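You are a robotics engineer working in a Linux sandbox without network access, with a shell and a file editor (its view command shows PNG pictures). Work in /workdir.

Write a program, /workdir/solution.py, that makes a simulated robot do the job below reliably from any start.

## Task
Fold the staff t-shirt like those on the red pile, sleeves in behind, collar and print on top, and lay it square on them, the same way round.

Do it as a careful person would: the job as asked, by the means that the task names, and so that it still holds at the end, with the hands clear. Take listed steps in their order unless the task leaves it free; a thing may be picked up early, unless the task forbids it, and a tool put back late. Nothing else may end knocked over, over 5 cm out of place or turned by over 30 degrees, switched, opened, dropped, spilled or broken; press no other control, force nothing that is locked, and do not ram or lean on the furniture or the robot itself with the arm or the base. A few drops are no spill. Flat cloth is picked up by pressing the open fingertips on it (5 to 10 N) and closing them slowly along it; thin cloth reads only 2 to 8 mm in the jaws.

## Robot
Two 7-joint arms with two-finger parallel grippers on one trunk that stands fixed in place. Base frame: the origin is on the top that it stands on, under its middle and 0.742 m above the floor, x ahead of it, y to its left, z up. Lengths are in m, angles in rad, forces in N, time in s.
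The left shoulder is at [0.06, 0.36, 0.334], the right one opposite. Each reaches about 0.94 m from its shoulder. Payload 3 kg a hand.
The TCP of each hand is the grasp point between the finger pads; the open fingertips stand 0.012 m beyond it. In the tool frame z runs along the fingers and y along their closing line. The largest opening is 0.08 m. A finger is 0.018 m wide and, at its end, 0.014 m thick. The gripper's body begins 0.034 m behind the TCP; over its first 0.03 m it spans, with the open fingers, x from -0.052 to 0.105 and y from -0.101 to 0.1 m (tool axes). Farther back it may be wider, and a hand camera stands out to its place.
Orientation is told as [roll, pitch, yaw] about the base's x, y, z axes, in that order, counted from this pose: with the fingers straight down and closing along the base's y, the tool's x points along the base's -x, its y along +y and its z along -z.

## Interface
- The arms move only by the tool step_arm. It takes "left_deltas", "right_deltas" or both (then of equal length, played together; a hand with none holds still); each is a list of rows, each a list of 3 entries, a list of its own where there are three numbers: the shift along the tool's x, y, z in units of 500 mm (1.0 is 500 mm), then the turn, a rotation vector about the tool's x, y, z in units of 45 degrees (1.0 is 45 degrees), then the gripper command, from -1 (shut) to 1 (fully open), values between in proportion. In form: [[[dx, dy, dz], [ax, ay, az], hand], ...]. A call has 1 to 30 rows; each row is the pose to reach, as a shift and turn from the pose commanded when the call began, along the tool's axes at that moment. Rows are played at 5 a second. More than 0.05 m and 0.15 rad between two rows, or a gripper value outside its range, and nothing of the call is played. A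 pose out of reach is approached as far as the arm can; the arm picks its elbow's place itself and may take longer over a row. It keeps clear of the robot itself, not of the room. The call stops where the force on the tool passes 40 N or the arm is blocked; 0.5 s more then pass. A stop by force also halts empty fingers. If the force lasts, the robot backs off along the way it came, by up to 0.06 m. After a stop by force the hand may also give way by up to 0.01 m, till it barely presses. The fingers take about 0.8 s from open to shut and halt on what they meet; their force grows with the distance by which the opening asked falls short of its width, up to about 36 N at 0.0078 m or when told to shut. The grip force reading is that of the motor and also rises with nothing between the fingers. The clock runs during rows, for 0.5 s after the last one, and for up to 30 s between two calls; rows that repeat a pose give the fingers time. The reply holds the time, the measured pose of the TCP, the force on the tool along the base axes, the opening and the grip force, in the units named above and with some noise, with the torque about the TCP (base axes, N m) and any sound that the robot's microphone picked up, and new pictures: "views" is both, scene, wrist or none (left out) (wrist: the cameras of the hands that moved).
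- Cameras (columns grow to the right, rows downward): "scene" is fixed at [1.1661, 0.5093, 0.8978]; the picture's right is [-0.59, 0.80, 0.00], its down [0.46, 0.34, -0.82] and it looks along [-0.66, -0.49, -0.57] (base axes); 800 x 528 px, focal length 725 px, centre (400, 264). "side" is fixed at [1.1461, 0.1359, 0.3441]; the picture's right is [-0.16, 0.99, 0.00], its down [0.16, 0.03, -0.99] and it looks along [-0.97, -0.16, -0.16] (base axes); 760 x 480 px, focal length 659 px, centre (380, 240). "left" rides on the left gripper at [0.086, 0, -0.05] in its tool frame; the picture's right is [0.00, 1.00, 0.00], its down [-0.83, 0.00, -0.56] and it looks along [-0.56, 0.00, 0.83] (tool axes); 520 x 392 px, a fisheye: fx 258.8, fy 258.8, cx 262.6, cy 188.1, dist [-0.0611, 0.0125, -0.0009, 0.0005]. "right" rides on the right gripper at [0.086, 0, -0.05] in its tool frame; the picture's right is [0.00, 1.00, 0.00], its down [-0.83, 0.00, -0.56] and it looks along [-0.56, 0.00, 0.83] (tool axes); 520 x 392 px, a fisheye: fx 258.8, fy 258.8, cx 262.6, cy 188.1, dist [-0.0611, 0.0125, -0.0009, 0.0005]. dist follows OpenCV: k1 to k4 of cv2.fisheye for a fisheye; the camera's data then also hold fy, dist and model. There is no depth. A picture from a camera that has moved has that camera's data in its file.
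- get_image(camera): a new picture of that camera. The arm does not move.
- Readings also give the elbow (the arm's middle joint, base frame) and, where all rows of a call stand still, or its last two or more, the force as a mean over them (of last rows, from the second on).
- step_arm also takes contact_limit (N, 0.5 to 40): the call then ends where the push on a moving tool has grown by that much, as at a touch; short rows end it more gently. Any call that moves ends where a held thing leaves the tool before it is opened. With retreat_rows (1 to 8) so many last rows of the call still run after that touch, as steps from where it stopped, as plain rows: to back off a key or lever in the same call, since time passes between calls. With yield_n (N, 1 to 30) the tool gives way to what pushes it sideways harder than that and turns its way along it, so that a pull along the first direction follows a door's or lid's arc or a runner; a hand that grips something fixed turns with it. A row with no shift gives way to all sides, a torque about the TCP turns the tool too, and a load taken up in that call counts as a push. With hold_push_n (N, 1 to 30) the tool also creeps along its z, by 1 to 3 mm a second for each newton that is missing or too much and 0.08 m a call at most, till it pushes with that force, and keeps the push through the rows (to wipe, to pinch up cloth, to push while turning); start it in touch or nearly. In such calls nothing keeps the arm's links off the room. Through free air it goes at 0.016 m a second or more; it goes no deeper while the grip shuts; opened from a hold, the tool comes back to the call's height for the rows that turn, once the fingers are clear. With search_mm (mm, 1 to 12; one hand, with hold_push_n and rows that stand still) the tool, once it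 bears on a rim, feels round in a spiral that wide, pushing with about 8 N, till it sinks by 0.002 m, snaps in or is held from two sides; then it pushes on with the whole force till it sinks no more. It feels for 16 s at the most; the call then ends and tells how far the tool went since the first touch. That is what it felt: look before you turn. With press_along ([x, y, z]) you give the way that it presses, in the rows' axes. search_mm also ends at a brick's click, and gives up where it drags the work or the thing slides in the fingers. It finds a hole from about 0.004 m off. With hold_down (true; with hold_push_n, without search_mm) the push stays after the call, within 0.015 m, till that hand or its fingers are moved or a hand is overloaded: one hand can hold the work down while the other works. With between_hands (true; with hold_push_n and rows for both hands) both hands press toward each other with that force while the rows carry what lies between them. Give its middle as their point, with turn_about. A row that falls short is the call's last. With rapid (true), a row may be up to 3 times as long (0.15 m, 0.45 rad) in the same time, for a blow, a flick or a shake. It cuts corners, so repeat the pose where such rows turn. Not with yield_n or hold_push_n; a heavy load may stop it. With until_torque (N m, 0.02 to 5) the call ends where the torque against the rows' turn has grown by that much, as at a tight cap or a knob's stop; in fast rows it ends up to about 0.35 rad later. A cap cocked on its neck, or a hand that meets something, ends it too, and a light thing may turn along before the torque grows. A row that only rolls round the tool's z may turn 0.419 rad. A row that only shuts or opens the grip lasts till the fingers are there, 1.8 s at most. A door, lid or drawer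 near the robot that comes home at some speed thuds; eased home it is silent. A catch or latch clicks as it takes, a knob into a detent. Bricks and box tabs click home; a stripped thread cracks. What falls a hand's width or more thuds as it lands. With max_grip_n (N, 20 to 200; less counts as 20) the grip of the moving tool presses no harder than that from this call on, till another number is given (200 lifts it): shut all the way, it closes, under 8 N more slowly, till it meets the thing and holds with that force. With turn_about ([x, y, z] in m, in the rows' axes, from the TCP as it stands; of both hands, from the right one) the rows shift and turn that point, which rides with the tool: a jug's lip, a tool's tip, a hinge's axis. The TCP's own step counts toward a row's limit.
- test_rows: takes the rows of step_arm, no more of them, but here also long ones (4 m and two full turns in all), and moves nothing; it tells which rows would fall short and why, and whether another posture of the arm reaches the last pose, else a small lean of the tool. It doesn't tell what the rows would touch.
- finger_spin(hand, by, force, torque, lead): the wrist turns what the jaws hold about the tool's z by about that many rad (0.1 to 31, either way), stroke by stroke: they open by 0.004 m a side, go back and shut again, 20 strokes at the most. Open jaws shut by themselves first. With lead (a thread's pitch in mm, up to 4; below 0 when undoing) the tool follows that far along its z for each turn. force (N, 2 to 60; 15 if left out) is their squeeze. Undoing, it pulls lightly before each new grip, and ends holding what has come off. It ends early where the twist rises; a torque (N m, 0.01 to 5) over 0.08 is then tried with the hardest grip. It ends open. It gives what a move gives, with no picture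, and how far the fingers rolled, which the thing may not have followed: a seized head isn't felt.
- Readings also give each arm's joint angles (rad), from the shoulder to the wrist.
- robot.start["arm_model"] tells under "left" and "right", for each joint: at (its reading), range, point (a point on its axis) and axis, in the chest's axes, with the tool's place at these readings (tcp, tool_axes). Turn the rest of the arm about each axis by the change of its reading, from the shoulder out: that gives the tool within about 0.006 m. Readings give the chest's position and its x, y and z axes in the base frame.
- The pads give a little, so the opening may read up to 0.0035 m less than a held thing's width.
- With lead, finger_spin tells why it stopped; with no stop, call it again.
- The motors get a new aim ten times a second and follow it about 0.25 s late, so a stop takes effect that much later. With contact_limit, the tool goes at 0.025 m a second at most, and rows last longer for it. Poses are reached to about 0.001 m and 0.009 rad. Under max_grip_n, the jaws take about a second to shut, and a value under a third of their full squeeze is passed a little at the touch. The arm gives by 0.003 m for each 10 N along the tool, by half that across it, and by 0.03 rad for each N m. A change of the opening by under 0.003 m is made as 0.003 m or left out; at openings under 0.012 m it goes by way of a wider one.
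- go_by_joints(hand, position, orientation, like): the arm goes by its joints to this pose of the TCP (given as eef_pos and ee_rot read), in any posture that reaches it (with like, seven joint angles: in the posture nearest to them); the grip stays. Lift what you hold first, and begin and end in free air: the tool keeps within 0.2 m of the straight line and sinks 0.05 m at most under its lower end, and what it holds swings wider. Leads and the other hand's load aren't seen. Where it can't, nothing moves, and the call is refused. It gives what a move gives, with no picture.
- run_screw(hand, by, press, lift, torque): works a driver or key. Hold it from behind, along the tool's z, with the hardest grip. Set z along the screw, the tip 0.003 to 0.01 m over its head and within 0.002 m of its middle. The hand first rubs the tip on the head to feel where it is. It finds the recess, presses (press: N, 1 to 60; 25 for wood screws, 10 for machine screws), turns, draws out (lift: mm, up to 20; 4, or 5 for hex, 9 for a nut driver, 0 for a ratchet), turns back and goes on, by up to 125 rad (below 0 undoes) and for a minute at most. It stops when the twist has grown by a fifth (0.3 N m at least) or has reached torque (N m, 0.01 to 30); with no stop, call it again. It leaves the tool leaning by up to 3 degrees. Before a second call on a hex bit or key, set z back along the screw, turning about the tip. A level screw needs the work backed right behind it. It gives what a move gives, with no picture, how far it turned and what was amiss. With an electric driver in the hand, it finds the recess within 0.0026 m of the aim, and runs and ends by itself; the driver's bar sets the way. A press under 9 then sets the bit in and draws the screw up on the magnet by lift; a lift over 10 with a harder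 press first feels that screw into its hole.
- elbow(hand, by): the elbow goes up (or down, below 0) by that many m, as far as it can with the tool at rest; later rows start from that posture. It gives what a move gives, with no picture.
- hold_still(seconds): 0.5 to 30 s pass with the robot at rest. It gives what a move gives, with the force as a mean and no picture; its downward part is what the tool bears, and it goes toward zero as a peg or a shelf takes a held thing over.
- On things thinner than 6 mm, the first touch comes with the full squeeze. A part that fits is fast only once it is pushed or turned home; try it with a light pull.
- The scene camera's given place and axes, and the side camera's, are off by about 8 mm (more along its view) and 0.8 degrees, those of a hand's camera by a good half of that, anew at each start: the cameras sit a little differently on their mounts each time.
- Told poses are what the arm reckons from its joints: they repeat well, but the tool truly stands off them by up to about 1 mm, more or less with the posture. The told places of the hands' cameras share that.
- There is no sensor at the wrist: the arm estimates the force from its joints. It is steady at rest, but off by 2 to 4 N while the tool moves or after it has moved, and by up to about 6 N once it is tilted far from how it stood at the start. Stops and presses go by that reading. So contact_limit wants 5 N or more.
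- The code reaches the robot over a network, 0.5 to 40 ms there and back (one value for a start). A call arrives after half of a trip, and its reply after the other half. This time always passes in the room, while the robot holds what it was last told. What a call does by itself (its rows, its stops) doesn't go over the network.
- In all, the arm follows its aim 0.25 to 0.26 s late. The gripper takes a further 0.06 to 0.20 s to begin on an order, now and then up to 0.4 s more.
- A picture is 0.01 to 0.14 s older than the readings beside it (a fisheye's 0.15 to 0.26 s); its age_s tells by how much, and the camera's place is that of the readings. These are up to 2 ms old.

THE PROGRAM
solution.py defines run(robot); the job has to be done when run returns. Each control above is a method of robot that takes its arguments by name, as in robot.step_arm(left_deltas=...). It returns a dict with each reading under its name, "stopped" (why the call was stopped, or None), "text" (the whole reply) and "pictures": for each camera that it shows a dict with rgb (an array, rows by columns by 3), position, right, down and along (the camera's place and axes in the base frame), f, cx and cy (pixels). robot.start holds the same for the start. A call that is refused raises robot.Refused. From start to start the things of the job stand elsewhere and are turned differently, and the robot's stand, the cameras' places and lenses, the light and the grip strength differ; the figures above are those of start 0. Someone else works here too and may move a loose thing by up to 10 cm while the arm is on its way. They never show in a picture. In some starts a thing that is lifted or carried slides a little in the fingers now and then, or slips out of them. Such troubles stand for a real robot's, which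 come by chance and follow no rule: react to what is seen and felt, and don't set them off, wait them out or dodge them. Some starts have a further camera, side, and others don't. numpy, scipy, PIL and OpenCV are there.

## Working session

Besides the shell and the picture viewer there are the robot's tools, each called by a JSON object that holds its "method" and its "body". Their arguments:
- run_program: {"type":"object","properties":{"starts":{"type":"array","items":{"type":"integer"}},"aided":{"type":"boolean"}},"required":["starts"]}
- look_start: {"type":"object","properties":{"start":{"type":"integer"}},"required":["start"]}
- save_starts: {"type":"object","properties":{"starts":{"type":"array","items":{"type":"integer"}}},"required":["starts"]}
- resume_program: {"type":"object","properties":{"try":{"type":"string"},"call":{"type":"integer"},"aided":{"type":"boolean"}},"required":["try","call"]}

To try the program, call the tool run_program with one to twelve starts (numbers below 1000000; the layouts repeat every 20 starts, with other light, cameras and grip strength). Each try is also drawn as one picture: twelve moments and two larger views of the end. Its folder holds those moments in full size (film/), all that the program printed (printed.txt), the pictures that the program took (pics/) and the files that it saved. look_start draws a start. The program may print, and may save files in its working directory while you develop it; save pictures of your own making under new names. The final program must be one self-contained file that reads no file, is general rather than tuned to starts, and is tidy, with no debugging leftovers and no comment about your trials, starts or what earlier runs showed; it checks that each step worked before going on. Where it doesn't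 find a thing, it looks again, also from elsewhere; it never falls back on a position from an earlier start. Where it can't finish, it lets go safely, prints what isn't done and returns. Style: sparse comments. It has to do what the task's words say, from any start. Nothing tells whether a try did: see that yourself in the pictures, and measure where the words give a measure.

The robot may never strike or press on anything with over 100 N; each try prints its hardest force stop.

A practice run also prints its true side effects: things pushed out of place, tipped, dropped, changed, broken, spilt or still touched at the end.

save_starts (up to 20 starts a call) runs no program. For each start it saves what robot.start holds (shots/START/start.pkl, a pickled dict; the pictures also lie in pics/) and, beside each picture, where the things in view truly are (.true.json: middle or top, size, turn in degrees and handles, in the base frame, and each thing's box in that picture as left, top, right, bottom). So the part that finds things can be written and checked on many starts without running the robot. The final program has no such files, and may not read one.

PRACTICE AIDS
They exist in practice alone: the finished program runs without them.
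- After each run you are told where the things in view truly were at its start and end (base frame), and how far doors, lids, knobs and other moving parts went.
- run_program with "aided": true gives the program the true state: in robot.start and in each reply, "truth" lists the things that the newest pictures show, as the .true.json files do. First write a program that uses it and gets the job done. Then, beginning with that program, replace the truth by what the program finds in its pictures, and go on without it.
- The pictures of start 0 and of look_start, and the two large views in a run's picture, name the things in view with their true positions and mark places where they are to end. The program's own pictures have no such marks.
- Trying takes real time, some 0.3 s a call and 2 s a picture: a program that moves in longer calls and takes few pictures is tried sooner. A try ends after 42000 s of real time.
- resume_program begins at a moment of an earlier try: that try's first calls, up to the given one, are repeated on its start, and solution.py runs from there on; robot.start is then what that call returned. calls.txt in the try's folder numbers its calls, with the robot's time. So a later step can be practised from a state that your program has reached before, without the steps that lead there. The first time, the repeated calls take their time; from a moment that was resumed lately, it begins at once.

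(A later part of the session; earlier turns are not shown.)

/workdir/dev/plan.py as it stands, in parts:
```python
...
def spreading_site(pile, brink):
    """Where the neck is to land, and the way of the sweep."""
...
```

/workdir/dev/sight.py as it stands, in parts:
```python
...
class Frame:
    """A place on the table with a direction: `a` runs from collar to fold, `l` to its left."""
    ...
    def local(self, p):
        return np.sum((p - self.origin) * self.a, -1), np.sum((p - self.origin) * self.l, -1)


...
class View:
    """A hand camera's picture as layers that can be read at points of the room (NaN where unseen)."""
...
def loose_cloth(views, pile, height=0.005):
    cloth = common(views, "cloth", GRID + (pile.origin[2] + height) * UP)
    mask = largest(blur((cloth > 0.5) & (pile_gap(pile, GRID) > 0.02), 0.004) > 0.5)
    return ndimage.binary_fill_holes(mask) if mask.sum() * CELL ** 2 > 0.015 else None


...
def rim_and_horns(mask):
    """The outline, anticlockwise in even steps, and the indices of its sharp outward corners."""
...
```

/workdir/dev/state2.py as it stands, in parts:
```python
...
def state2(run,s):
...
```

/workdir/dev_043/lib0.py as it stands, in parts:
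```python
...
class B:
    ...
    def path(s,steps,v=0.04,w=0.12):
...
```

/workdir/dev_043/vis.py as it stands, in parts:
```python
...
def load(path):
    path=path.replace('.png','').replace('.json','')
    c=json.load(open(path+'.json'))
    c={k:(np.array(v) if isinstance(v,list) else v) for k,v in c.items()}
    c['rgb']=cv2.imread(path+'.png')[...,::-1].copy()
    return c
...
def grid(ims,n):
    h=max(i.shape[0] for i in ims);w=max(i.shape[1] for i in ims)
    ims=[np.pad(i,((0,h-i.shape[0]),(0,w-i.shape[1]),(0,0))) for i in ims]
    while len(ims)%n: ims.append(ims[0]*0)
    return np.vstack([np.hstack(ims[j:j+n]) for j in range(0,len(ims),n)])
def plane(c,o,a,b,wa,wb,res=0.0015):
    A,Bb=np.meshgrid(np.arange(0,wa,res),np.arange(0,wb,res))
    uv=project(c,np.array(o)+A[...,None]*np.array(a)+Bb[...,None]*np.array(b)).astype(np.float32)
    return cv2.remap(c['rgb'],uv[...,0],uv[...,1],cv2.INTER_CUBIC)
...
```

```bash
cd /workdir && cat dev/plan.py; cat dev/state2.py; cat dev/tidy.py; cat dev/ev.py; cat dev/pilez.txt | tail -5
```

```text
VAR={}  #dev
CREASE = 0.138
SHOULDER_GRIP = 0.195
SHOULDER_DROP = 0.06


def awkward(hand, p, mast=0.21):
    """How hard it is for a hand to work above a point: too near or far, or by the mast or the other arm."""
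    p, own = p * LEVEL, SHOULDER[hand] * LEVEL
    reach, across = length(p - own), length(p - SHOULDER[OTHER[hand]] * LEVEL)
    past = own + unit(p - own) * np.clip(-unit(p - own) @ own, 0, reach)[..., None]
    return (0.5 * excess(0.30 - reach) + 3 * excess(0.23 - reach) + 3 * excess(reach - 0.74)
            + 3 * excess(mast - length(p)) + 3 * excess(0.14 - length(past))
            + 0.3 * excess(0.31 - across) + 3 * excess(0.25 - across))


def kept_clear(hand, p):
    for centre, room in ((0, 0.2), (SHOULDER[hand], 0.26), (SHOULDER[OTHER[hand]], 0.31)):
        away = (p - centre) * LEVEL
        p = p + unit(away) * excess(room - length(away))
    return p


def blocked(p):
    return excess(0.075 - length(p * LEVEL)) + sum(excess(0.11 - length((p - s) * LEVEL)) for s in SHOULDER.values())


def overhang(brink, p):
    over = np.maximum(brink.local(p)[0], -0.1 - brink.local(p)[1])
    return excess(over + 0.015) + 0.03 * excess(over + 0.1) + blocked(p)


def overlap(pile, p):
    return excess(0.02 - pile_gap(pile, p)) + 0.03 * excess(0.08 - pile_gap(pile, p))


def best_site(cost, degrees, height):
    x, y, angle = (m.ravel() for m in np.meshgrid(np.arange(0.08, 0.62, 0.01), np.arange(-0.28, 0.385, 0.01),
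                                                  np.radians(np.arange(*degrees, 5.0))))
    sites = Frame(np.stack([x, y, np.full_like(x, height)], -1), angle)
    costs = cost(sites)
    return Frame(sites.origin[costs.argmin()], angle[costs.argmin()])


def halving_site(pile, brink):
    """Where the neck of the halved shirt is to lie; its right side may rest on the pile."""
    def cost(site):
        total = awkward("right", site(0.06, CREASE)) + awkward("left", site(0.31, CREASE))
        total += sum(awkward(h, site(along, SIDE[h] * SHOULDER_GRIP)) for h in HANDS for along in (0.055, 0.35))
        total += sum(overhang(brink, site(0, across)) + 0.5 * overlap(pile, site(0, across)) for across in (0, 0.08))
        weights = (-0.23, 0.3, 0.1), (-0.12, 1, 0.2), (0.04, 2, 1), (0.14, 3, 3), (0.23, 1, 1)
        for across, on_table, off_pile in weights:
            for p in (site(along, across) for along in (0.04, 0.19, 0.345)):
                total += on_table * overhang(brink, p) + off_pile * overlap(pile, p)
        return total

    return best_site(cost, (-10, 71), pile.origin[2])


def spreading_site(pile, brink):
    """Where the neck is to land, and the way of the sweep."""
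    def cost(site):
        total = awkward("left", site(0.11, 0.17))
        total += awkward("right", site(-0.015, -0.2)) + awkward("right", site(0.3, -0.33))
        total += 2 * excess(0.095 - pile_gap(pile, site(-0.033, -0.2))) + 0.5 * overhang(brink, site(0.44, -0.42))
        total += sum(0.5 * awkward("left", site(*p), mast=0.165) for p in ((-0.11, 0.2), (-0.03, 0.215), (0.17, 0.25)))
        total += sum(blocked(site(-0.14, across)) for across in np.linspace(-0.4, 0.1, 11))
        for p in ((-0.03, -0.23), (-0.05, -0.06), (0, 0.09), (0.155, 0.195)):
            total += 3 * overhang(brink, site(*p)) + 2 * overlap(pile, site(*p))
        for p in ((0.17, 0.27), (0.21, 0.1), (0.25, -0.05), (0.28, -0.2)):
            total += 0.4 * overhang(brink, site(*p))
        return total + 0.1 * overlap(pile, site(0.06, -0.3))

    return best_site(cost, (-15, 21), pile.origin[2])


LIMB_RADII = np.array([0.04, 0.04, 0.04, 0.03, 0.06, 0.065, 0.055, 0.085, 0.07, 0.07, 0.08, 0.07])
PALM = np.array([(x, s * y, z) for s in (1, -1) for x, y, z in (
    (-0.052, 0.02, -0.042), (0.105, 0.02, -0.034), (0.025, 0.1, -0.034),
    (-0.025, 0.1, -0.034), (-0.025, 0.06, -0.034))])
TILTS = 0.1 * np.array([(x, y, 0) for x in range(-16, 17) for y in range(-16, 17) if np.hypot(x, y) <= 16])
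SWAY = 0.25 * length(TILTS[:, None] - TILTS) ** 2


def limbs(hand, p, turn):
    """Spheres along an arm with its elbow up, and the distance from its shoulder to its wrist."""
    x, y, z = np.moveaxis(turn, -1, 0)
    shoulder = SHOULDER[hand]
    back = shoulder - (p - 0.207 * z)
    wrist = p - 0.207 * z + 0.088 * unit(back - z * np.sum(back * z, -1, keepdims=True))
    span, way = length(wrist - shoulder), unit(wrist - shoulder)
    cos = np.clip((span ** 2 - 0.0475) / (0.654 * span), -1, 1)[..., None]
    elbow = shoulder + 0.327 * (cos * way + np.sqrt(1 - cos ** 2) * unit(UP - way * way[..., 2:]))
    spheres = [p - 0.065 * z + s * y for s in (-0.07, 0, 0.07)] + [p - 0.06 * z + 0.086 * x]
    spheres += [p - s * z for s in (0.14, 0.207, 0.25)] + [wrist + s * (elbow - wrist) for s in (0, 0.33, 0.66, 1)]
    return np.stack(spheres + [(elbow + shoulder) / 2], -2), span


def strain(hand, p, turns, pile, other=None):
    spheres, span = limbs(hand, p, turns)
    cost = 0.4 * excess(0.3 - span) + excess(0.25 - span) + 3 * excess(0.22 - span)
    cost += excess(span - 0.68) + 3 * excess(span - 0.71)
    cost += excess(LIMB_RADII + 0.05 - length(spheres * LEVEL)).max(-1)
    for h, shoulder in SHOULDER.items():
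        gap = spheres - shoulder
        gap[..., 2] = excess(gap[..., 2])
        cost += excess(LIMB_RADII + 0.11 - length(gap))[..., :7 if h == hand else None].max(-1)
    cost += excess(LIMB_RADII + 0.165 - length(spheres - SHOULDER[OTHER[hand]] * [1, 0.86, 1])).max(-1)
    palm = p + np.swapaxes(turns @ PALM.T, -1, -2)
    floor = pile.origin[2] + np.interp(pile_gap(pile, palm), [0.02, 0.04], [PILE_HEIGHT, 0]) if pile else 0
    cost += 5 * excess(floor + 0.018 - palm[..., 2]).max(-1)
    if other is not None:
        gaps = length(spheres[..., None, :] - limbs(OTHER[hand], *other[:2])[0])
        gap = (gaps - LIMB_RADII[:, None] - LIMB_RADII).min((-1, -2))
        cost += 0.5 * excess(0.085 - gap) + 2 * excess(0.065 - gap)
    return cost


def best_pair(options, pile, standing):
    """From {hand: (position, orientations, their costs)}, the orientations that suit both arms."""
    chosen, poses = {}, {h: None if h in options else standing[h] for h in HANDS}
    for hand in list(options) * len(options):
        p, turns, cost = options[hand]
        chosen[hand] = np.argmin(cost + strain(hand, p, turns, pile, poses[OTHER[hand]]))
        poses[hand] = (p, turns[chosen[hand]])
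    return chosen


def leaning_path(hand, path, others, pile):
    """Poses along a path of (position, yaw, tilt), leant smoothly so that the arm is strained least."""
    total, layers = 0.25 * length(TILTS) ** 2, []
    for (p, yaw, tilt), other, weight in zip(path, others, [1] * (len(path) - 1) + [3]):
        moves = total + SWAY
        turns = spin(TILTS + tilt) @ down(yaw)
        cost = 0.04 * length(TILTS) ** 2 + excess(length(TILTS + tilt) - 1.7) + strain(hand, p, turns, pile, other)
        total = (moves.min(1) if layers else total) + weight * cost
        layers.append((p, turns, moves.argmin(1)))
    poses, i = [], total.argmin()
    for p, turns, before in layers[::-1]:
        poses, i = [(p, turns[i])] + poses, before[i]
    return poses
# job state of an unaided try, from the harness pictures
import sys,os,pickle; sys.path.insert(0,'/workdir/dev')
from state import *
def state2(run,s):
    d=f'/workdir/runs/{run}_start{s}'; f=f'/tmp/st_{run}_{s}.pkl'
    if not os.path.exists(f):
        R,Lp=(sorted(glob.glob(d+f'/pics/*_{h}.png')) for h in('right','left'))
        z=float(dict(l.split() for l in open('/workdir/dev/pilez.txt'))[str(s)])-.029
        V=[View(load(p)) for p in(R[2],R[3],Lp[4],Lp[1],R[1])]; rough=find_pile(V[3:],-.005)
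        m=[find_print(*plan_view([v],.035),rough(.085)) for v in V[:3]]
        trim={h:((m[0]+m[1])/2-m[i])@V[i].axes for h,i in(('right',0),('left',2))}
        V=[View(v.camera,trim[h]) for v,h in zip(V,('right','right','left',*HANDS))]
        P=[find_pile([v],-.005) for v in V[:2]]; pile=Frame((P[0].origin+P[1].origin)/2,heading(P[0].a+P[1].a)); b=find_brink(V,pile); pile.origin[2]=z
        pickle.dump((trim,(pile.origin,pile.angle),(b.origin,b.angle)),open(f,'wb'))
    trim,p,b=pickle.load(open(f,'rb')); return d,trim,Frame(*p),Frame(*b)
if __name__=='__main__':
    run,s,var,code=sys.argv[1:5]; d,trim,pile,b=state2(run,s)
    body=f'''
def run(robot):
    VAR.update({var}); job=Job(robot); A=job.arms
    job.trim={{h:np.array(v) for h,v in { {h:v.tolist() for h,v in trim.items()} }.items()}}
    job.pile=Frame({pile.origin.tolist()},{pile.angle}); job.table=job.pile.origin[2]; job.brink=Frame({b.origin.tolist()},{b.angle})
    {code}
'''
    open('/workdir/solution.py','w').write(''.join(open(f'/workdir/dev/{n}.py').read() for n in('motion','sight','plan','job'))+body+open('/workdir/dev/spy.py').read())
import re
head='''"""Folds a crumpled t-shirt and lays it on the pile of folded ones.

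The shirt is hung up to find two opposite corners, swept flat onto the table, halved by its shoulders,
and laid on the pile so that both sides and sleeves fold in behind. Lengths are in m, angles in rad.
"""
'''
src=''.join(open(f'/workdir/dev/{n}.py').read() for n in('motion','sight','plan','job'))
src=''.join(l for l in src.splitlines(True) if not l.rstrip().endswith('#dev')).replace('#final ','')
src=src.replace(", views='both' * (opening == 0)","")
src=re.sub(r", views='(both|scene)'","",src)
src=re.sub(r'\n{4,}','\n\n\n',src)
assert not re.search(r'\blog\(\'|VAR|#dev|truth|open\(',src)
open('/workdir/solution.py','w').write(head+src)
# ev.py RUN [starts]: last top view of unaided tries, with the pile's own outline from the start of the try
import sys,glob,os; sys.path.insert(0,'/workdir/dev'); sys.path.insert(0,'/workdir')
from vis import *
import solution_044 as S
out=[]
for d in sorted(glob.glob(f'/workdir/runs/{sys.argv[1]}_start*')):
    s=d.split('start')[1]
    if sys.argv[2:] and s not in sys.argv[2:]: continue
    R=sorted(glob.glob(d+'/pics/*_right.png')); C=[load(p) for p in (R[2],R[3],R[-1])]
    T=dict(l.split() for l in open('/workdir/dev/pilez.txt')); z=float(T[s])-.029
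    V=[S.View(c) for c in C[:2]]; P=[S.find_pile([v],z) for v in V]
    m=[S.find_print(*S.plan_view([v],z+.04),P[0](.085)) for v in V]; trim=((m[0]+m[1])/2-m[0])@V[0].axes
    V=[S.View(c,trim) for c in C]; P=[S.find_pile([v],z) for v in V[:2]]
    pile=S.Frame((P[0].origin+P[1].origin)/2,S.heading(P[0].a+P[1].a))
    e0=np.nanmean([np.concatenate(S.sides(S.plan_view([v],z+.04)[0],pile,.23)[2:]) for v in V[:2]],0); e0=np.split(e0,[14,28,40])
    if float(open(d+'/calls.txt').read().split()[-3])>0 and S.length((pile(.147,-.14)-S.SHOULDER['left'])*S.LEVEL)-.918>.025:
        # pushed pile: compare the view before it is put back with the view after it was fetched
        home=pile; end=S.find_pile([V[2]],z)
        for p in R[6:]:
            c=load(p)
            if c['along'][2]<-.8 and abs(c['position'][2]-z-.48)<.015: break
        pile=S.find_pile([S.View(c,trim)],z); k=next(k for k in (-2,-3) if abs(load(R[k])['position'][2]-z-.5)<.012)
        C[2]=load(R[k]); V[2]=S.View(C[2],trim); s+='p'
        print('   pushed',np.round(100*np.array(home.local(pile.origin)),1),round(np.degrees(pile.angle-home.angle)),'back',np.round(100*np.array(home.local(end.origin)),1),round(np.degrees(S.wrap(end.angle-home.angle))))
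    e1=S.sides(S.plan_view([V[2]],z+.053)[0],pile,.26)[2:]
    ref=[np.nanmedian(e0[0]),np.nanmedian(e0[1]),np.nanmedian(e0[2]),np.nanmax(e0[3])]
    print(s,'pile',np.round(100*np.array(ref),1),'beyond L R far collar: max',np.round([100*(np.nanmax(a)-r) for a,r in zip(e1,ref)],1),'median',np.round([100*(np.nanmedian(a)-r) for a,r in zip(e1,ref)],1))
    c=dict(C[2],position=V[2].position); im=plane(c,pile(-.22,-.18,.053),pile.l,pile.a,.36,.44,.001)
    im=(255*(im/255.)**.8).astype('u1').copy()
    cv2.rectangle(im,(int(180-1000*ref[1]),int(220-1000*ref[3])),(int(180+1000*ref[0]),int(220+1000*ref[2])),(0,255,0),1)
    cv2.rectangle(im,(int(165-1000*ref[1]),int(205-1000*ref[3])),(int(195+1000*ref[0]),int(235+1000*ref[2])),(0,255,255),1)
    cv2.putText(im,s,(5,15),0,.5,(0,0,255),2); out.append(im)
cv2.imwrite('/workdir/v/a.jpg',grid(out,4 if len(out)<9 else 6)[...,::-1],[1,88])
682296 .028
359119 .024
841561 .026
12326 .027
990875 .022
```

```bash
cd /workdir && cat dev/sight.py; cat runs/046_start12326/printed.txt; cat runs/046_start990875/printed.txt; sed -n 1,60p runs/046_start12326/calls.txt | cut -c1-200
```

```text
CELL = 0.0025
CORNER = np.array([-0.2, -0.8, 0.0])
GRID = CORNER + CELL * np.stack(np.meshgrid(np.arange(500), np.arange(700), [0], indexing="ij"), -1)[:, :, 0]
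PILE_HEIGHT = 0.04
PILE_SIZE = np.array([0.345, 0.27])
PILE_PRINT = 0.085
PRINT = 0.24
HORN = np.array([-0.016, 0.0775])


class Frame:
    """A place on the table with a direction: `a` runs from collar to fold, `l` to its left."""

    def __init__(self, origin, angle):
        self.origin, self.angle = np.asarray(origin, float), angle
        self.a, self.l = toward(angle), toward(angle + np.pi / 2)

    def __call__(self, along=0.0, across=0.0, up=0.0):
        along, across, up = (np.asarray(v, float)[..., None] for v in (along, across, up))
        return self.origin + along * self.a + across * self.l + up * UP

    def local(self, p):
        return np.sum((p - self.origin) * self.a, -1), np.sum((p - self.origin) * self.l, -1)


def pile_gap(pile, p):
    along, across = pile.local(p)
    return np.maximum(abs(along) - PILE_SIZE[0] / 2, abs(across) - PILE_SIZE[1] / 2)


class View:
    """A hand camera's picture as layers that can be read at points of the room (NaN where unseen)."""

    def __init__(self, picture, trim=(0, 0, 0)):
        self.camera = picture
        self.axes = np.stack([picture[axis] for axis in ("right", "down", "along")], 1)
        self.position = picture["position"] + self.axes @ trim
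        rgb = cv2.GaussianBlur(picture["rgb"].astype(np.float32), (0, 0), 0.6)
        plain = (rgb.min(2) > 40) & (rgb.max(2) < 240) & (rgb.min(2) > 0.65 * rgb.max(2))
        if plain.sum() > 500:
            rgb /= np.median(rgb[plain] / rgb[plain][:, 1:2], 0)
        r, g, b = np.moveaxis(rgb, 2, 0)
        row, col = np.indices(r.shape)
        across = abs(col - picture["cx"])
        hidden = (row > 335) | ((row > 250) & (across > 60)) | (np.hypot(across, row - picture["cy"]) > 250)
        blind = np.where(hidden, np.nan, 0)
        self.ink = excess((g - b) / (r + 30) - 0.06) * np.clip(g / 70 - 1, 0, 1) + blind
        self.cloth = np.minimum(excess((r - g) / (r + 20) - 0.17) / 0.25 + self.ink / 0.1, 1)
        self.grey = np.log(g + 10) + blind

    def read(self, layer, points):
        c = self.camera
        x, y, z = np.moveaxis((points - self.position) @ self.axes, -1, 0)
        r = np.hypot(x, y) + 1e-9
        t = np.arctan2(r, z)
        scale = t * np.polyval([*c["dist"][::-1], 1], t * t) / r
        where = [c["fy"] * scale * y + c["cy"], c["f"] * scale * x + c["cx"]]
        return ndimage.map_coordinates(getattr(self, layer), where, order=1, cval=np.nan)


def common(views, layer, points, unseen=0):
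    return np.nan_to_num(np.fmin.reduce([v.read(layer, points) for v in views]), nan=unseen)


def clearest(views, layer, points):
    """Each point as seen by the nearest camera that has it in view."""
    values = np.array([v.read(layer, points) for v in views])
    distance = np.array([length(points - v.position) for v in views]) + 9 * np.isnan(values)
    return np.nan_to_num(np.take_along_axis(values, distance.argmin(0)[None], 0)[0])


def blur(field, size):
    return cv2.GaussianBlur(field.astype(np.float32), (0, 0), size / CELL)


def lookup(field, points):
    cells = np.moveaxis((points - CORNER)[..., :2] / CELL, -1, 0)
    return ndimage.map_coordinates(field, cells, order=1, mode="nearest")


def largest(mask):
    labels, count = ndimage.label(mask)
    return labels == np.argmax(np.bincount(labels.ravel())[1:]) + 1 if count else mask


def outline(mask):
    contours, _ = cv2.findContours(mask.astype(np.uint8), cv2.RETR_EXTERNAL, cv2.CHAIN_APPROX_NONE)
    cells = max(contours, key=len)[:, 0]
    return GRID[cells[:, 1], cells[:, 0]]


def run_out(cloth, starts, way, reach):
    """How far the cloth goes on from each start along a direction (NaN if it does not end within reach)."""
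    steps = np.arange(0, reach, 0.001)
    bare = lookup(cloth, np.atleast_2d(starts)[:, None] + steps[:, None] * way) < 0.5
    return np.where(bare.any(1) & ~bare[:, 0], steps[bare.argmax(1)], np.nan)


def sides(cloth, frame, reach=0.21):
    """Distances from a folded shirt's axes to its left, right, fold and collar edges."""
    along, across = np.linspace(-0.12, 0.14, 14), np.linspace(-0.11, 0.11, 12)
    return (along, across, *(run_out(cloth, frame(along), s * frame.l, reach - 0.04) for s in (1, -1)),
            *(run_out(cloth, frame(0, across), s * frame.a, reach) for s in (1, -1)))


def plan_view(views, height):
    return [clearest(views, layer, GRID + height * UP) for layer in ("cloth", "ink")]


def find_print(cloth, ink, near=None):
    within = near is None or length((GRID - near) * LEVEL) < 0.17
    yellow = blur(ink, 0.012) * (blur(cloth * (ink < 0.04), 0.04) > 0.15) * within
    emblem = largest(yellow > max(0.04, 0.55 * yellow.max()))
    return GRID[emblem].mean(0) if emblem.sum() * CELL ** 2 > 0.004 else None


def find_pile(views, table, near=None, fit=0.2):
    """The pile's frame from its print and outline, if that share of the outline fits."""
    cloth, ink = plan_view(views, table + PILE_HEIGHT)
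    middle = find_print(cloth, ink, near)
    if middle is None:
        return None
    middle[2] = table
    angles = np.radians(np.arange(0, 360, 3.0))
    guesses = Frame((middle - 0.075 * toward(angles))[:, None], angles[:, None])
    along, across = (m.ravel() for m in np.meshgrid(np.linspace(-0.21, 0.21, 43), np.linspace(-0.17, 0.17, 35)))
    weight = np.where((abs(along) < PILE_SIZE[0] / 2) & (abs(across) < PILE_SIZE[1] / 2), 2.0, -1.0)
    best = np.argmax(lookup(cloth, guesses(along, across)) @ weight)
    pile = Frame(guesses.origin[best, 0], angles[best])
    for _ in range(2):
        along, across, left, right, fold, collar = sides(cloth, pile)

        def misfit(q):
            return np.concatenate([left - q[1] - q[2] * along - PILE_SIZE[1] / 2,
                                   right + q[1] + q[2] * along - PILE_SIZE[1] / 2,
                                   fold - q[0] + q[2] * across - PILE_SIZE[0] / 2,
                                   collar + q[0] - q[2] * across - PILE_SIZE[0] / 2])

        q = least_squares(lambda q: np.nan_to_num(misfit(q)), np.zeros(3), loss="soft_l1", f_scale=0.004).x
        pile = Frame(pile(q[0], q[1]), pile.angle + q[2])
    log('fit',np.mean(abs(misfit(q)) < 0.015))  #dev
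    return pile if np.mean(abs(misfit(q)) < 0.015) > fit else None


def find_brink(views, pile):
    """The table's front edge: a line at table height that several views show in the same place."""
    angles = pile.angle + np.radians(np.arange(-40, 40, 0.5))
    offsets, run = np.arange(0.15, 0.5, 0.003), np.arange(-0.2, 0.76, 0.008)
    scores = []
    for angle in angles:
        points = Frame(pile.origin, angle)(offsets[:, None], run)
        contrast = []
        for v in views:
            grey = np.where((v.read("cloth", points) > 0.1) | (points[..., 0] < 0.17), np.nan, v.read("grey", points))
            jump = abs((grey[3:] - grey[:-3]).reshape(len(offsets) - 3, -1, 6).mean(2))
            contrast.append(np.minimum(np.nan_to_num(jump), 0.25).mean(1))
        scores.append(contrast)
    scores = np.array(scores)
    agreed = np.sort(ndimage.maximum_filter(scores, (3, 1, 5)), 1)[:, :-1].mean(1) + 0.2 * scores.mean(1)
    i, j = np.unravel_index(agreed.argmax(), agreed.shape)
    rest=agreed.copy(); rest[max(0,i-16):i+16,max(0,j-12):j+12]=0; log('brink',agreed.max(),rest.max())  #dev
    return Frame(pile.origin + (offsets[j] + 0.0045) * toward(angles[i]), angles[i])


def loose_cloth(views, pile, height=0.005):
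    cloth = common(views, "cloth", GRID + (pile.origin[2] + height) * UP)
    mask = largest(blur((cloth > 0.5) & (pile_gap(pile, GRID) > 0.02), 0.004) > 0.5)
    return ndimage.binary_fill_holes(mask) if mask.sum() * CELL ** 2 > 0.015 else None


def tips(mask):
    """Points where the cloth's outline sticks out, each with its outward direction, the sharpest first."""
    rim = outline(mask)
    around = lookup(blur(mask, 0.05), rim) + 0.3 * lookup(blur(mask, 0.02), rim)
    found = []
    for i in np.argsort(around):
        if all(length(rim[i] - p) > 0.08 for p, _ in found):
            near = GRID[mask][length(GRID[mask] - rim[i]) < 0.07]
            found.append((rim[i], unit(rim[i] - near.mean(0))))
    return found


def rim_and_horns(mask):
    """The outline, anticlockwise in even steps, and the indices of its sharp outward corners."""
    rim = ndimage.gaussian_filter1d(outline(mask), 1.0, axis=0, mode="wrap")
    if np.cross(rim, np.roll(rim, -1, 0))[:, 2].sum() < 0:
        rim = rim[::-1]
    run = np.cumsum(length(rim - np.roll(rim, 1, 0)))
    rim = np.stack([np.interp(np.arange(0, run[-1], CELL), run, c, period=run[-1]) for c in rim.T], 1)
    before, after = unit(rim - np.roll(rim, 7, 0)), unit(np.roll(rim, -7, 0) - rim)
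    bend = np.arctan2(np.cross(before, after)[:, 2], np.sum(before * after, 1))
    return rim, np.flatnonzero((bend > 0.35) & (bend == ndimage.maximum_filter1d(bend, 15, mode="wrap")))


def find_collar(mask, expected):
    """The neck's frame and the shoulders' edges, left then right: two horns on the outline with a hollow between."""
    rim, horns = rim_and_horns(mask)
    best, found = 2.5, None
    for i in horns:
        for j in horns[(abs((horns - i) % len(rim) * CELL - 0.17) < 0.06)]:
            neck = Frame((rim[i] + rim[j]) / 2, heading(rim[i] - rim[j]) - np.pi / 2)
            hollow = neck.local(np.roll(rim, -i, 0)[:(j - i) % len(rim)])[0]
            edges = [rim[(k + way * np.arange(70)) % len(rim)] for k, way in ((i, -1), (j, 1))]
            slopes = [np.arctan2((e[40] - e[0]) @ neck.a, s * (e[40] - e[0]) @ neck.l) for e, s in zip(edges, (1, -1))]
            misfit = length([(length(rim[i] - rim[j]) - 0.155) / 0.025, np.log(max(hollow.mean(), 1e-4) / 0.013) / 0.55,
                             *((slope - 0.5) / 0.3 for slope in slopes), wrap(neck.angle - expected.angle) / 0.5,
                             length((neck.origin - expected.origin) * LEVEL) / 0.06])
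            if misfit < best:
                best, found = misfit, (Frame(neck(0.016, 0, expected.origin[2]), neck.angle), edges)
    log('collar', best)  #dev
    return found


def find_hem(cloth, site):
    """Where the hem and the left seam of the shirt's lying end are on a site (NaN if unseen)."""
    span = np.linspace(-0.02, 0.02, 5)
    hem = 0.14 - np.median(run_out(cloth, site(0.14, 0.14 + span), -site.a, 0.22))
    seam = 0.12 + np.median(run_out(cloth, site(np.nan_to_num(hem) + 0.05 + span, 0.12), site.l, 0.2))
    return np.array([hem, seam])


def lowest_corner(views, centre):
    """The lowest part of the hanging cloth and how it bulges sideways above that, from several outlines."""
    span = np.arange(-0.17, 0.17, 0.005)
    points = centre + np.stack(np.meshgrid(span, span, np.arange(-0.11, 0.2, 0.005), indexing="ij"), -1)
    labels, _ = ndimage.label(np.all([v.read("cloth", points) > 0.4 for v in views], 0), np.ones((3, 3, 3)))
    solid = points[(np.bincount(labels.ravel()) > 150)[labels] & (labels > 0)]
    if not len(solid):
        return None, None
    bottom = solid[np.argsort(solid[:, 2])[3]]
    end = solid[(solid[:, 2] < bottom[2] + 0.03) & (length(solid - bottom) < 0.06)]
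    corner = np.append(end.mean(0)[:2], bottom[2])
    above = solid[abs(solid[:, 2] - bottom[2] - 0.135) < 0.03]
    return corner, ((above if len(above) else solid).mean(0) - corner) * LEVEL
Attempt 1: a pose was out of reach.
Attempt 2: the shirt did not spread out.
Attempt 3: the shirt did not spread out.
Attempt 4: the hanging corner was missed.
Attempt 5: the hanging corner was missed.
Attempt 6: the shirt did not spread out.
Attempt 7: the shirt did not spread out.
Attempt 8: the shirt did not spread out.
Not done: the shirt does not lie neatly folded on the pile.
Attempt 1: the collar does not lie open.
Attempt 2: the collar does not lie open.
Attempt 3: the shirt is not in view.
Attempt 4: the shirt is not in view.
Attempt 5: the shirt is not in view.
Attempt 6: the shirt is not in view.
Attempt 7: the shirt is not in view.
Attempt 8: the shirt is not in view.
Not done: the shirt does not lie neatly folded on the pile.
1 2.3 s step_arm
2 4.9 s step_arm
3 9.0 s step_arm
4 13.2 s step_arm
5 18.1 s step_arm
6 21.2 s step_arm
7 22.6 s step_arm
8 23.9 s step_arm
9 26.0 s step_arm
10 27.7 s step_arm
11 28.4 s step_arm
12 32.5 s step_arm
13 35.0 s step_arm
14 37.1 s step_arm
15 38.6 s step_arm
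16 40.6 s step_arm
17 42.8 s step_arm
18 44.9 s step_arm
19 51.2 s step_arm
20 52.8 s elbow
21 55.4 s step_arm
22 58.8 s step_arm
23 60.1 s step_arm
24 63.1 s step_arm
25 64.1 s step_arm
26 66.4 s step_arm
27 67.8 s step_arm
28 72.8 s step_arm
29 74.9 s elbow
30 76.7 s step_arm
31 78.0 s step_arm
32 80.3 s step_arm
33 83.5 s step_arm
34 84.6 s elbow
35 86.1 s step_arm
36 88.4 s step_arm
37 93.9 s step_arm
38 97.1 s step_arm
39 99.4 s step_arm
40 101.4 s elbow
41 105.0 s step_arm
42 105.9 s step_arm
43 111.3 s step_arm
44 112.1 s step_arm
45 113.2 s step_arm
46 116.5 s step_arm
47 121.7 s step_arm
48 124.1 s go_by_joints
49 125.3 s step_arm
50 126.0 s step_arm
51 126.8 s step_arm
52 127.5 s step_arm
53 128.2 s step_arm
54 128.9 s step_arm
55 129.6 s step_arm
56 130.6 s step_arm
57 132.3 s step_arm
58 133.2 s elbow
59 136.5 s step_arm
60 138.7 s elbow
```

```bash
cd /workdir && cat dev/build.sh dev/spy.py; cat dev/ed.py; cat dev/fake.py | head -80; cat dev/pilez.txt | wc -l; python3 dev/ev.py 046 71840 263902 918344 45689 530172 777013 104454 682296 359119 841561
```

```text
cd /workdir; cat dev/motion.py dev/sight.py dev/plan.py dev/job.py dev/hooks.py dev/spy.py > solution.py


import json as _json, time as _time, traceback as _tb
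_LOG=open('log.txt','w')
def log(*a):
    print(*[np.round(x,4).tolist() if isinstance(x,(np.ndarray,float)) else x for x in a],file=_LOG,flush=True)
class Spy:
    def __init__(s,robot): s._r=robot; s.start=robot.start; s.Refused=robot.Refused; s.n=0; s.truth=robot.start.get('truth'); s.shirt=None; s.note(robot.start)
    def note(s,r):
        for t in r.get('truth') or []:
            if t['name']=='staff t-shirt': s.shirt=t; log('   truth',t)
            elif t['centre'][2]>.015 and (t['centre'],t['yaw'])!=s.__dict__.get('pile'): s.pile=(t['centre'],t['yaw']); log('   pile',dict(centre=t['centre'],yaw=t['yaw']))
    def __getattr__(s,name):
        def call(**k):
            t0=_time.time(); s.n+=1
            try: r=getattr(s._r,name)(**k)
            except s.Refused as e: log('#',s.n,name,'REFUSED',e); raise
            for c,v in (r.get('pictures') or {}).items():
                cv2.imwrite(f'c{s.n:03d}_{c}.png',v['rgb'][...,::-1])
                _json.dump({k:(x.tolist() if isinstance(x,np.ndarray) else x) for k,x in v.items() if k!='rgb'},open(f'c{s.n:03d}_{c}.json','w'))
            extra=[l for l in r['text'].split('\n') if not l.startswith(('left_','right_','chest','time_s','left joints allow','right joints allow','stops so far','stopped in'))]
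            fn=[f.name for f in _tb.extract_stack() if f.filename==__file__ and f.name not in('call','move','run','test','fits','go')][-2:]
            if 'left_eef_pos' in r and name!='test_rows':
                log('#',s.n,'/'.join(fn),'t',r['time_s'],*[f"{h[0]}{np.round(r[h+'_eef_pos'],3).tolist()} w{r[h+'_gripper_width']}" for h in HANDS if h+'_deltas' in k or k.get('hand')==h],list(r.get('pictures') or '') or '',r['stopped'] or '',extra or '')
                log('   state',*[(r[h+'_joint angles'],r[h+'_force']) for h in HANDS],'real',round(_time.time()-t0,1))
            else: log('#',s.n,'/'.join(fn),name,extra)
            s.note(r)
            return r
        return call
_run=run
def run(robot):
    try: _run(Spy(robot))
    except Exception: log(_tb.format_exc()); print('EXC')
# ed.py < script : blocks "@@ file" / "<<<<" old "====" new ">>>>"
import sys,re
texts={}
for name,body in re.findall(r'^@@ (\S+)\n(.*?)(?=^@@ |\Z)',sys.stdin.read(),re.S|re.M):
    t=texts.get(name) or open(name).read()
    for a,b in re.findall(r'^<<<<\n(.*?)\n====\n(.*?)\n?^>>>>',body,re.S|re.M):
        assert t.count(a)==1,(name,a,t.count(a)); t=t.replace(a,b)
    texts[name]=t
for n,t in texts.items(): open(n,'w').write(t)
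print('edited',*texts)
# kinematic dry run with a rough IK: catches exceptions, over-long rows, joint limits
import sys,pickle,json,os,glob,numpy as np,cv2
sys.path.insert(0,'/workdir/dev'); import vis
from scipy.spatial.transform import Rotation as Rot
from scipy.optimize import least_squares
R0=np.diag([-1.,1,-1])
def rod(a,t):
    K=np.array([[0,-a[2],a[1]],[a[2],0,-a[0]],[-a[1],a[0],0]]); return np.eye(3)+np.sin(t)*K+(1-np.cos(t))*K@K
def fk(m,q):
    R=np.eye(3);t=np.zeros(3);A=[];P=[]
    for a,p,d in zip(m['axis'],m['point'],q-np.array(m['at'])):
        a=np.array(a)/np.linalg.norm(a);p=np.array(p)+[0,0,.334];A.append(R@a);P.append(R@p+t)
        r=rod(a,d); t=t+R@(p-r@p); R=R@r
    p=R@(np.array(m['tcp'])+[0,0,.334])+t;A=np.array(A);P=np.array(P)
    return p,R@np.array(m['tool_axes']).T,np.vstack([np.cross(A,p-P).T,A.T]),P
def ik(m,q,p,R):
    lo,hi=np.array(m['range']).T;lo[3]=.55;mid=(lo+hi)/2
    for i in range(25):
        a,b,J,_=fk(m,q);e=np.r_[p-a,Rot.from_matrix(R@b.T).as_rotvec()]
        u=(q-mid)/(hi-mid); W=np.diag(np.maximum(1-u**4,.01)); Ji=W@J.T@np.linalg.inv(J@W@J.T+2e-4*np.eye(6))
        dq=Ji@e+(np.eye(7)-Ji@J)@(-.05*u**5-.02*u*[0,0,1,0,0,0,0])*(i<8); q=np.clip(q+dq/max(1,abs(dq).max()/.2),lo,hi)
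        if i>8 and np.linalg.norm(e)<1e-3: break
    return q,np.linalg.norm(e[:3]),np.linalg.norm(e[3:])
class Fake:
    class Refused(Exception): pass
    def __init__(s,n):
        s.start=pickle.load(open(f'/workdir/shots/{n}/start.pkl','rb')); s.start['truth']=json.load(open(f'/workdir/shots/{n}/pics/000_scene.true.json'))['things']
        s.st=dict(s.start); s.st.pop('truth'); s.st['pictures']={}; s.n=0; s.q={h:np.array(s.start[h+'_joint angles']) for h in('left','right')}; s.z=s.start['truth'][1]['foot_top_z'][0]-.02
        s.src=[vis.load(glob.glob(f'/workdir/runs/00[89]_start{n}')[0]+'/c001_'+h) for h in('left','right')]
    def pose(s,h): return np.array(s.st[h+'_eef_pos']),Rot.from_euler('xyz',s.st[h+'_ee_rot']).as_matrix()@R0
    def pic(s,h):
        c=dict(s.start['pictures'][h]);p,R=s.pose(h);c['position']=p+R@solution.CAMERA_AT;c['right'],c['down'],c['along']=(R@solution.CAMERA_AXES).T
        v,u=np.indices((392,520));x,y=(u-c['cx'])/c['f'],(v-c['cy'])/c['fy'];td=np.hypot(x,y)+1e-9;t=td.copy()
        for i in range(6): t=td/np.polyval([*c['dist'][::-1],1],t*t)
        d=np.stack([np.sin(t)*x/td,np.sin(t)*y/td,np.cos(t)],-1)@np.array([c['right'],c['down'],c['along']])
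        P=c['position']+d*((c['position'][2]-.01)/np.maximum(-d[...,2],1e-3))[...,None];src=s.src[1];uv=vis.project(src,P).astype('f')
        c['rgb']=cv2.remap(src['rgb'],uv[...,0],uv[...,1],1);return c
    def step_arm(s,rapid=False,**k):
        s.n+=1; s.st['pictures']={}; s.st['stopped']=None
        for h in('left','right'):
            rows=k.get(h+'_deltas')
            if not rows: continue
            assert len(rows)<=30; json.dumps(rows)
            p,R=s.pose(h)
            d=np.array([[0,0,0]]+[r[0] for r in rows])*.5; w=Rot.from_rotvec(np.array([[0,0,0]]+[r[1] for r in rows])*np.pi/4)
            m=3 if rapid else 1
            assert np.linalg.norm(np.diff(d,axis=0),axis=1).max()<=.05*m and (w[:-1].inv()*w[1:]).magnitude().max()<=.15*m
            assert all(abs(r[2])<=1 for r in rows); bad=[]
            for i in range(1,len(d)):
                s.q[h],e,f=ik(s.start['arm_model'][h],s.q[h],p+R@d[i],R@w[i].as_matrix())
                if e>.005 or f>.03: bad.append((i,round(e,3),round(f,2),np.round(p+R@d[i],2).tolist(),np.round(s.q[h],1).tolist()))
            if bad: print('  IK',s.n,[f.name for f in __import__('traceback').extract_stack()][3:-4],h,len(bad),*map(str,max(bad,key=lambda b:b[1]+.1*b[2])))
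            e=p+R@d[-1]
            if k.get('contact_limit') or k.get('hold_push_n'): e[2]=s.z+.016; s.st['stopped']='touch' if k.get('contact_limit') else None
            s.st[h+'_eef_pos']=list(e); s.st[h+'_ee_rot']=list(Rot.from_matrix(R@w[-1].as_matrix()@R0).as_euler('xyz')); n=len(rows)
            s.st[h+'_gripper_width']=max(.005,(rows[-1][2]+1)*.04); s.st[h+'_joint angles']=np.round(s.q[h],2).tolist()
            if k.get('views') in('both','wrist'): s.st['pictures'][h]=s.pic(h)
        s.st['time_s']+=n*.2+.5
        return dict(s.st)
    def get_image(s,camera): s.n+=1; return dict(s.st,pictures={camera:s.pic(camera) if camera in s.q else s.start['pictures'][camera]})
    def hold_still(s,seconds): s.n+=1; return dict(s.st)
os.makedirs('/tmp/fk',exist_ok=True); os.chdir('/tmp/fk'); sys.path.insert(0,'/workdir')
import solution,time
if os.path.exists('/workdir/dev/patch.py'): exec(open('/workdir/dev/patch.py').read())
for n in sys.argv[1:]:
    t=time.time(); f=Fake(n); solution.run(f); print(n,round(f.st['time_s']),f.n,round(time.time()-t,1))
36
104454 pile [13.5 13.6 16.9 17.5] beyond L R far collar: max [1.  0.9 2.  0.4] median [ 0.6  0.1  0.8 -1.2]
263902 pile [13.5 13.5 16.8 17.5] beyond L R far collar: max [0.5 0.6 1.  0.4] median [ 0.4  0.5  0.6 -0.6]
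359119 pile [13.7 13.8 17.  18. ] beyond L R far collar: max [0.2 0.7 1.  1.2] median [-0.2  0.5  0.3 -0.4]
45689 pile [13.4 13.4 16.6 17.2] beyond L R far collar: max [ 0.4  1.1 -0.5  1.5] median [ 0.1  0.8 -0.7  0.1]
530172 pile [13.6 13.6 16.9 17.5] beyond L R far collar: max [0.5 0.8 0.7 1.4] median [ 0.4  0.7  0.2 -0. ]
682296 pile [13.5 13.5 16.9 17.5] beyond L R far collar: max [1.  0.1 0.5 1.7] median [ 0.5 -0.5  0.3 -0.1]
71840 pile [13.8 13.8 17.2 18.2] beyond L R far collar: max [0.8 0.3 0.5 1.2] median [ 0.7  0.2 -0.2 -0.3]
777013 pile [13.8 13.9 17.1 18.2] beyond L R far collar: max [0.5 0.  0.5 0.7] median [ 0.3 -0.3  0.2 -0.9]
841561 pile [13.6 13.6 16.9 17.7] beyond L R far collar: max [0.3 0.9 1.6 0.4] median [ 0.2  0.8  0.9 -0.6]
918344 pile [13.4 13.4 16.8 17.5] beyond L R far collar: max [0.6 0.4 2.  1. ] median [ 0.4  0.2  0.4 -0.4]
```

View /workdir/v/a.jpg

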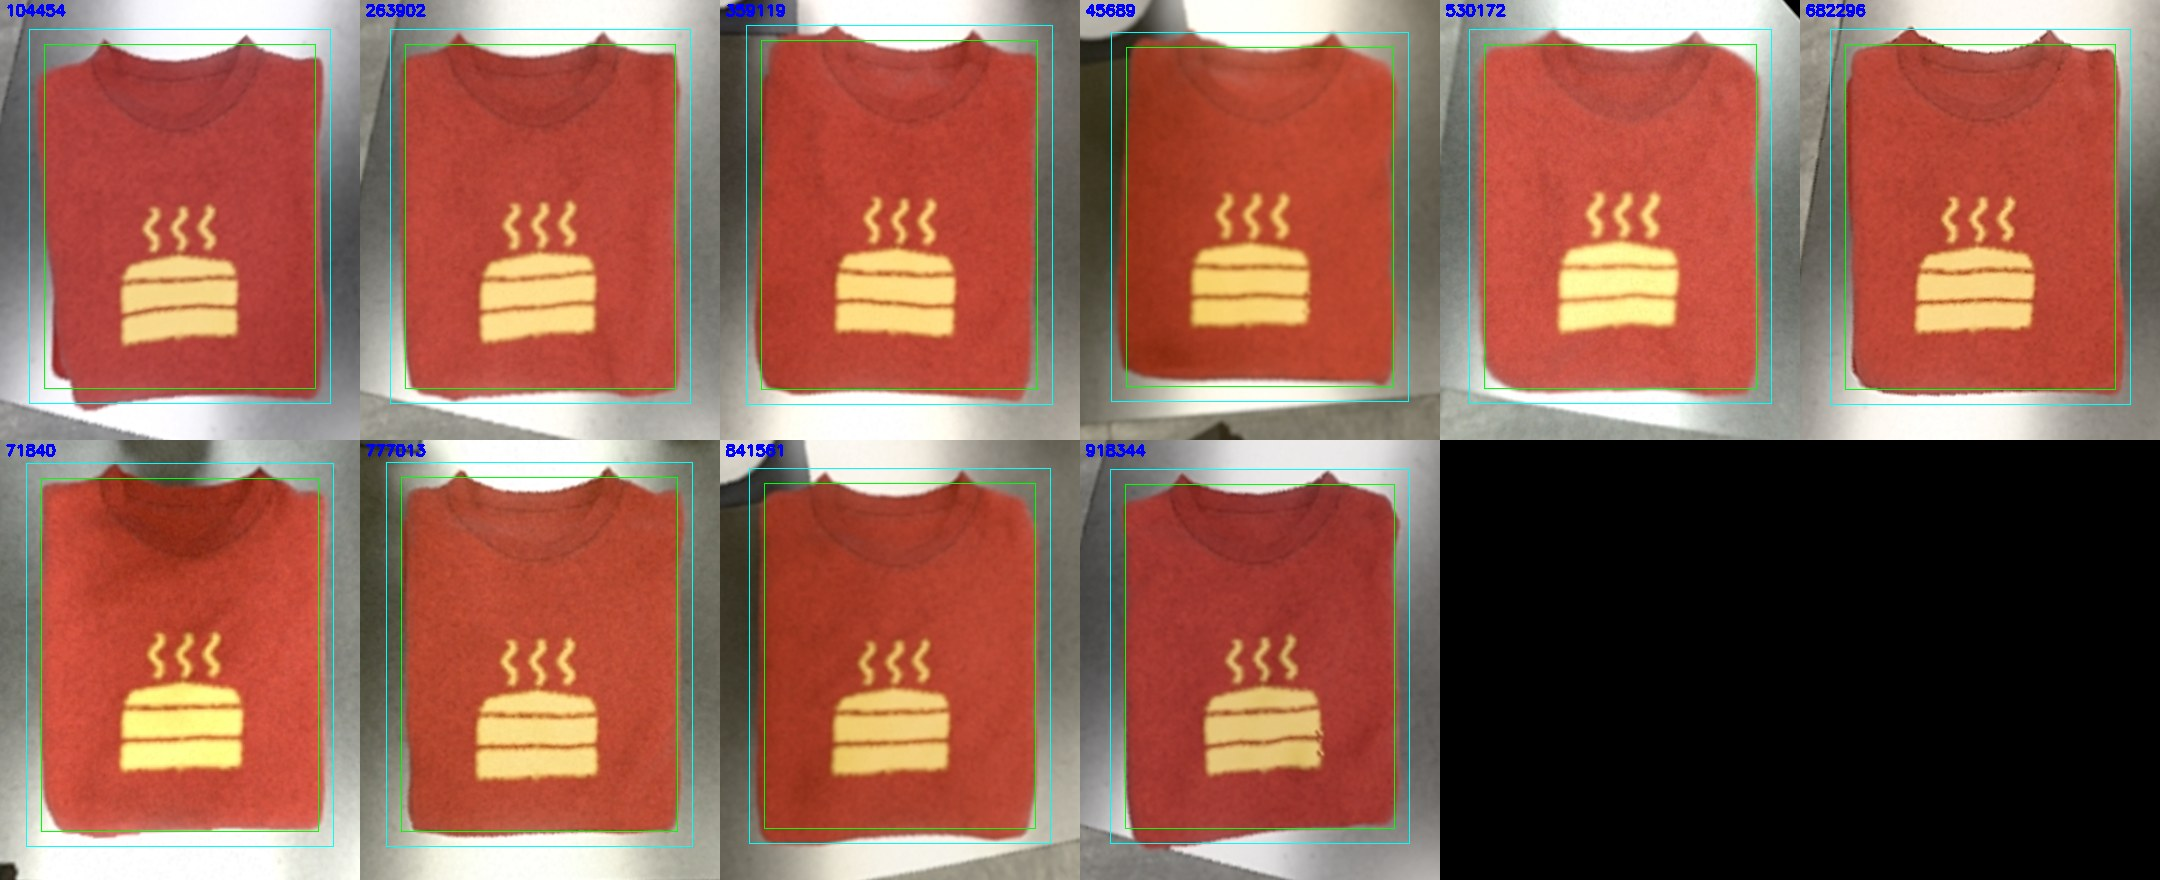

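```bash
cd /workdir && cat dev/hooks.py; cat dev/seq.py; ls runs/046_start12326/pics | grep png | tr '\n' ' '; ls runs/046_start990875/pics | grep png | tr '\n' ' '; sed -n 14,30p runs/046_start990875/calls.txt
```

```text
XS=[(.36,.183),(.405,.124),(.311,.008),(.412,.079),(.311,-.072),(.421,-.047),(.391,.128),(.398,-.067),(.376,.064),(.424,.104),(.314,.011),(.383,.114),(.333,.055),(.396,.184),(.352,.025),(.374,.199),(.303,.069),(.3,-.039),(.444,.007),(.495,.132)]  #dev
ATTEMPTS=3
def dev_setup(robot):
    n=robot.shirt and int(np.argmin(length(np.array(XS)-robot.shirt['centre'][:2])))
    VAR.clear()
    f=None
    if f: VAR['force']=f
    log(n,VAR)
# seq.py DIR lo hi [ncols] [w]: harness pictures lo..hi
import cv2,glob,numpy as np,sys
sys.path.insert(0,'/workdir/dev'); from vis import grid,load
d='/workdir/runs/'+sys.argv[1]; lo,hi=int(sys.argv[2]),int(sys.argv[3]); n=int((sys.argv[4:]or[4])[0]); w=int((sys.argv[5:]or[480])[0])
ims=[]
for f in sorted(glob.glob(d+'/pics/*.png')):
    if not lo<=int(f.split('/')[-1][:3])<=hi or abs(load(f)['position'][1])>.68: continue
    im=cv2.resize(cv2.imread(f),(w,w*3//4),interpolation=cv2.INTER_AREA); cv2.putText(im,f.split('/')[-1][:5],(5,20),0,.7,(0,255,0),2); ims.append(im)
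cv2.imwrite('/workdir/v/a.jpg',grid(ims,n),[1,85])
000_left.png 000_right.png 000_scene.png 000_side.png 001_left.png 001_right.png 002_left.png 002_right.png 003_left.png 003_right.png 005_left.png 005_right.png 006_left.png 006_right.png 008_left.png 008_right.png 017_right.png 018_right.png 019_right.png 032_right.png 037_left.png 037_right.png 057_left.png 057_right.png 062_left.png 062_right.png 092_left.png 093_left.png 094_left.png 096_left.png 098_left.png 099_left.png 107_right.png 109_right.png 110_right.png 129_right.png 132_left.png 132_right.png 134_left.png 134_right.png 143_right.png 144_right.png 145_right.png 147_right.png 148_right.png 149_right.png 158_left.png 159_left.png 160_left.png 170_right.png 183_left.png 183_right.png 184_left.png 184_right.png 193_right.png 194_right.png 195_right.png 210_right.png 211_right.png 212_right.png 231_left.png 231_right.png 233_left.png 233_right.png 240_right.png 241_right.png 242_right.png 250_left.png 251_left.png 252_left.png 261_right.png 264_left.png 264_right.png 265_left.png 265_right.png 275_right.png 276_right.png 277_right.png 279_right.png 280_right.png 282_right.png 289_left.png 290_left.png 291_left.png 302_right.png 314_left.png 314_right.png 315_left.png 315_right.png 322_right.png 324_right.png 325_right.png 327_right.png 328_right.png 329_right.png 336_left.png 337_left.png 338_left.png 348_right.png 000_left.png 000_right.png 000_scene.png 000_side.png 001_left.png 001_right.png 002_left.png 002_right.png 003_left.png 003_right.png 005_left.png 005_right.png 006_left.png 006_right.png 008_left.png 008_right.png 017_right.png 019_right.png 020_right.png 032_right.png 037_left.png 037_right.png 041_left.png 041_right.png 045_left.png 045_right.png 047_left.png 047_right.png 048_left.png 048_right.png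 051_left.png 051_right.png 052_left.png 052_right.png 053_left.png 053_right.png 059_left.png 059_right.png 060_left.png 060_right.png 062_left.png 062_right.png 064_left.png 064_right.png 065_left.png 065_right.png 067_left.png 067_right.png 071_left.png 071_right.png 072_left.png 072_right.png 073_left.png 073_right.png 076_left.png 076_right.png 077_left.png 077_right.png 078_left.png 078_right.png 14 37.8 s step_arm
15 39.3 s step_arm
16 41.5 s step_arm
17 43.6 s step_arm
18 45.4 s step_arm
19 51.7 s step_arm
20 52.7 s elbow
21 55.2 s step_arm
22 58.1 s step_arm
23 59.4 s step_arm
24 62.5 s step_arm
25 64.3 s step_arm
26 66.6 s step_arm
27 67.9 s step_arm
28 72.9 s step_arm
29 75.4 s elbow
30 76.2 s step_arm
```

```bash
cd /workdir && cat > /tmp/ww.py <<'E'
import sys; sys.path.insert(0,'/workdir/dev')
from state2 import *
from vis import *
out=[]
for run,s,pics in (('046',12326,['032','129','170','261','302','348']),('046',990875,['032']),('045',506,['032'])):
    d,trim,pile,b=state2(run,s)
    r=spreading_site(pile,b); site=Frame(r(0.013,0.005),r.angle-.33)
    for p in pics:
        f=sorted(glob.glob(d+f'/pics/{p[:2]}*_right.png'),key=lambda f:abs(int(f.split('/')[-1][:3])-int(p)))[0]
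        c=load(f); v=View(c,trim['right'])
        im=plane(dict(c,position=v.position),r(-.2,-.6,.005),r.l,r.a,1.0,.8,.002).copy()
        m=loose_cloth([v],pile)
        def px(q):
            a,l=r.local(q); return int((l+.6)/.002),int((a+.2)/.002)
        if m is not None:
            rim,h=rim_and_horns(m)
            for i in h: cv2.circle(im,px(rim[i]),4,(0,255,0),1)
        cv2.line(im,px(b(0,-1)),px(b(0,1.5)),(0,0,255),1); cv2.circle(im,px(site.origin),4,(0,255,255),-1)
        cv2.putText(im,f'{s} {p}',(5,15),0,.5,(0,0,255),2); out.append(im)
cv2.imwrite('/workdir/v/a.jpg',grid(out,4)[...,::-1],[1,88])
E
python3 /tmp/ww.py; cat dev/state.py | head -20
```

```text
# state.py: job state and views of a logged try
import sys,re,glob,numpy as np
sys.path.insert(0,'/workdir/dev')
from vis import load,grid
src=''.join(open(f'/workdir/dev/{n}.py').read() for n in ('motion','sight','plan'))
log=lambda *a:None
exec(src)
array=np.array
def state(run,s):
    d=f'/workdir/runs/{run}_start{s}'; L=open(d+'/log.txt').read()
    t=re.findall(r'\ntrim (\{.*?\}) (.*)',L)[0]; trim=eval(t[0]); ps=eval('['+t[1].replace(') (','), (')+']')
    pile=Frame((ps[0][0]+ps[1][0])/2,heading(toward(np.radians(ps[0][1]))+toward(np.radians(ps[1][1]))))
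    pile.origin[2]=eval(re.findall(r'\nspread (\[.*?\])',L)[0])[2]
    return d,L,trim,pile
def view(d,n,h,trim): return View(load(f'{d}/c{int(n):03d}_{h}.png'),trim[h])
def starts(run): return sorted((d.split('start')[1] for d in glob.glob(f'/workdir/runs/{run}_start*')),key=int)
```

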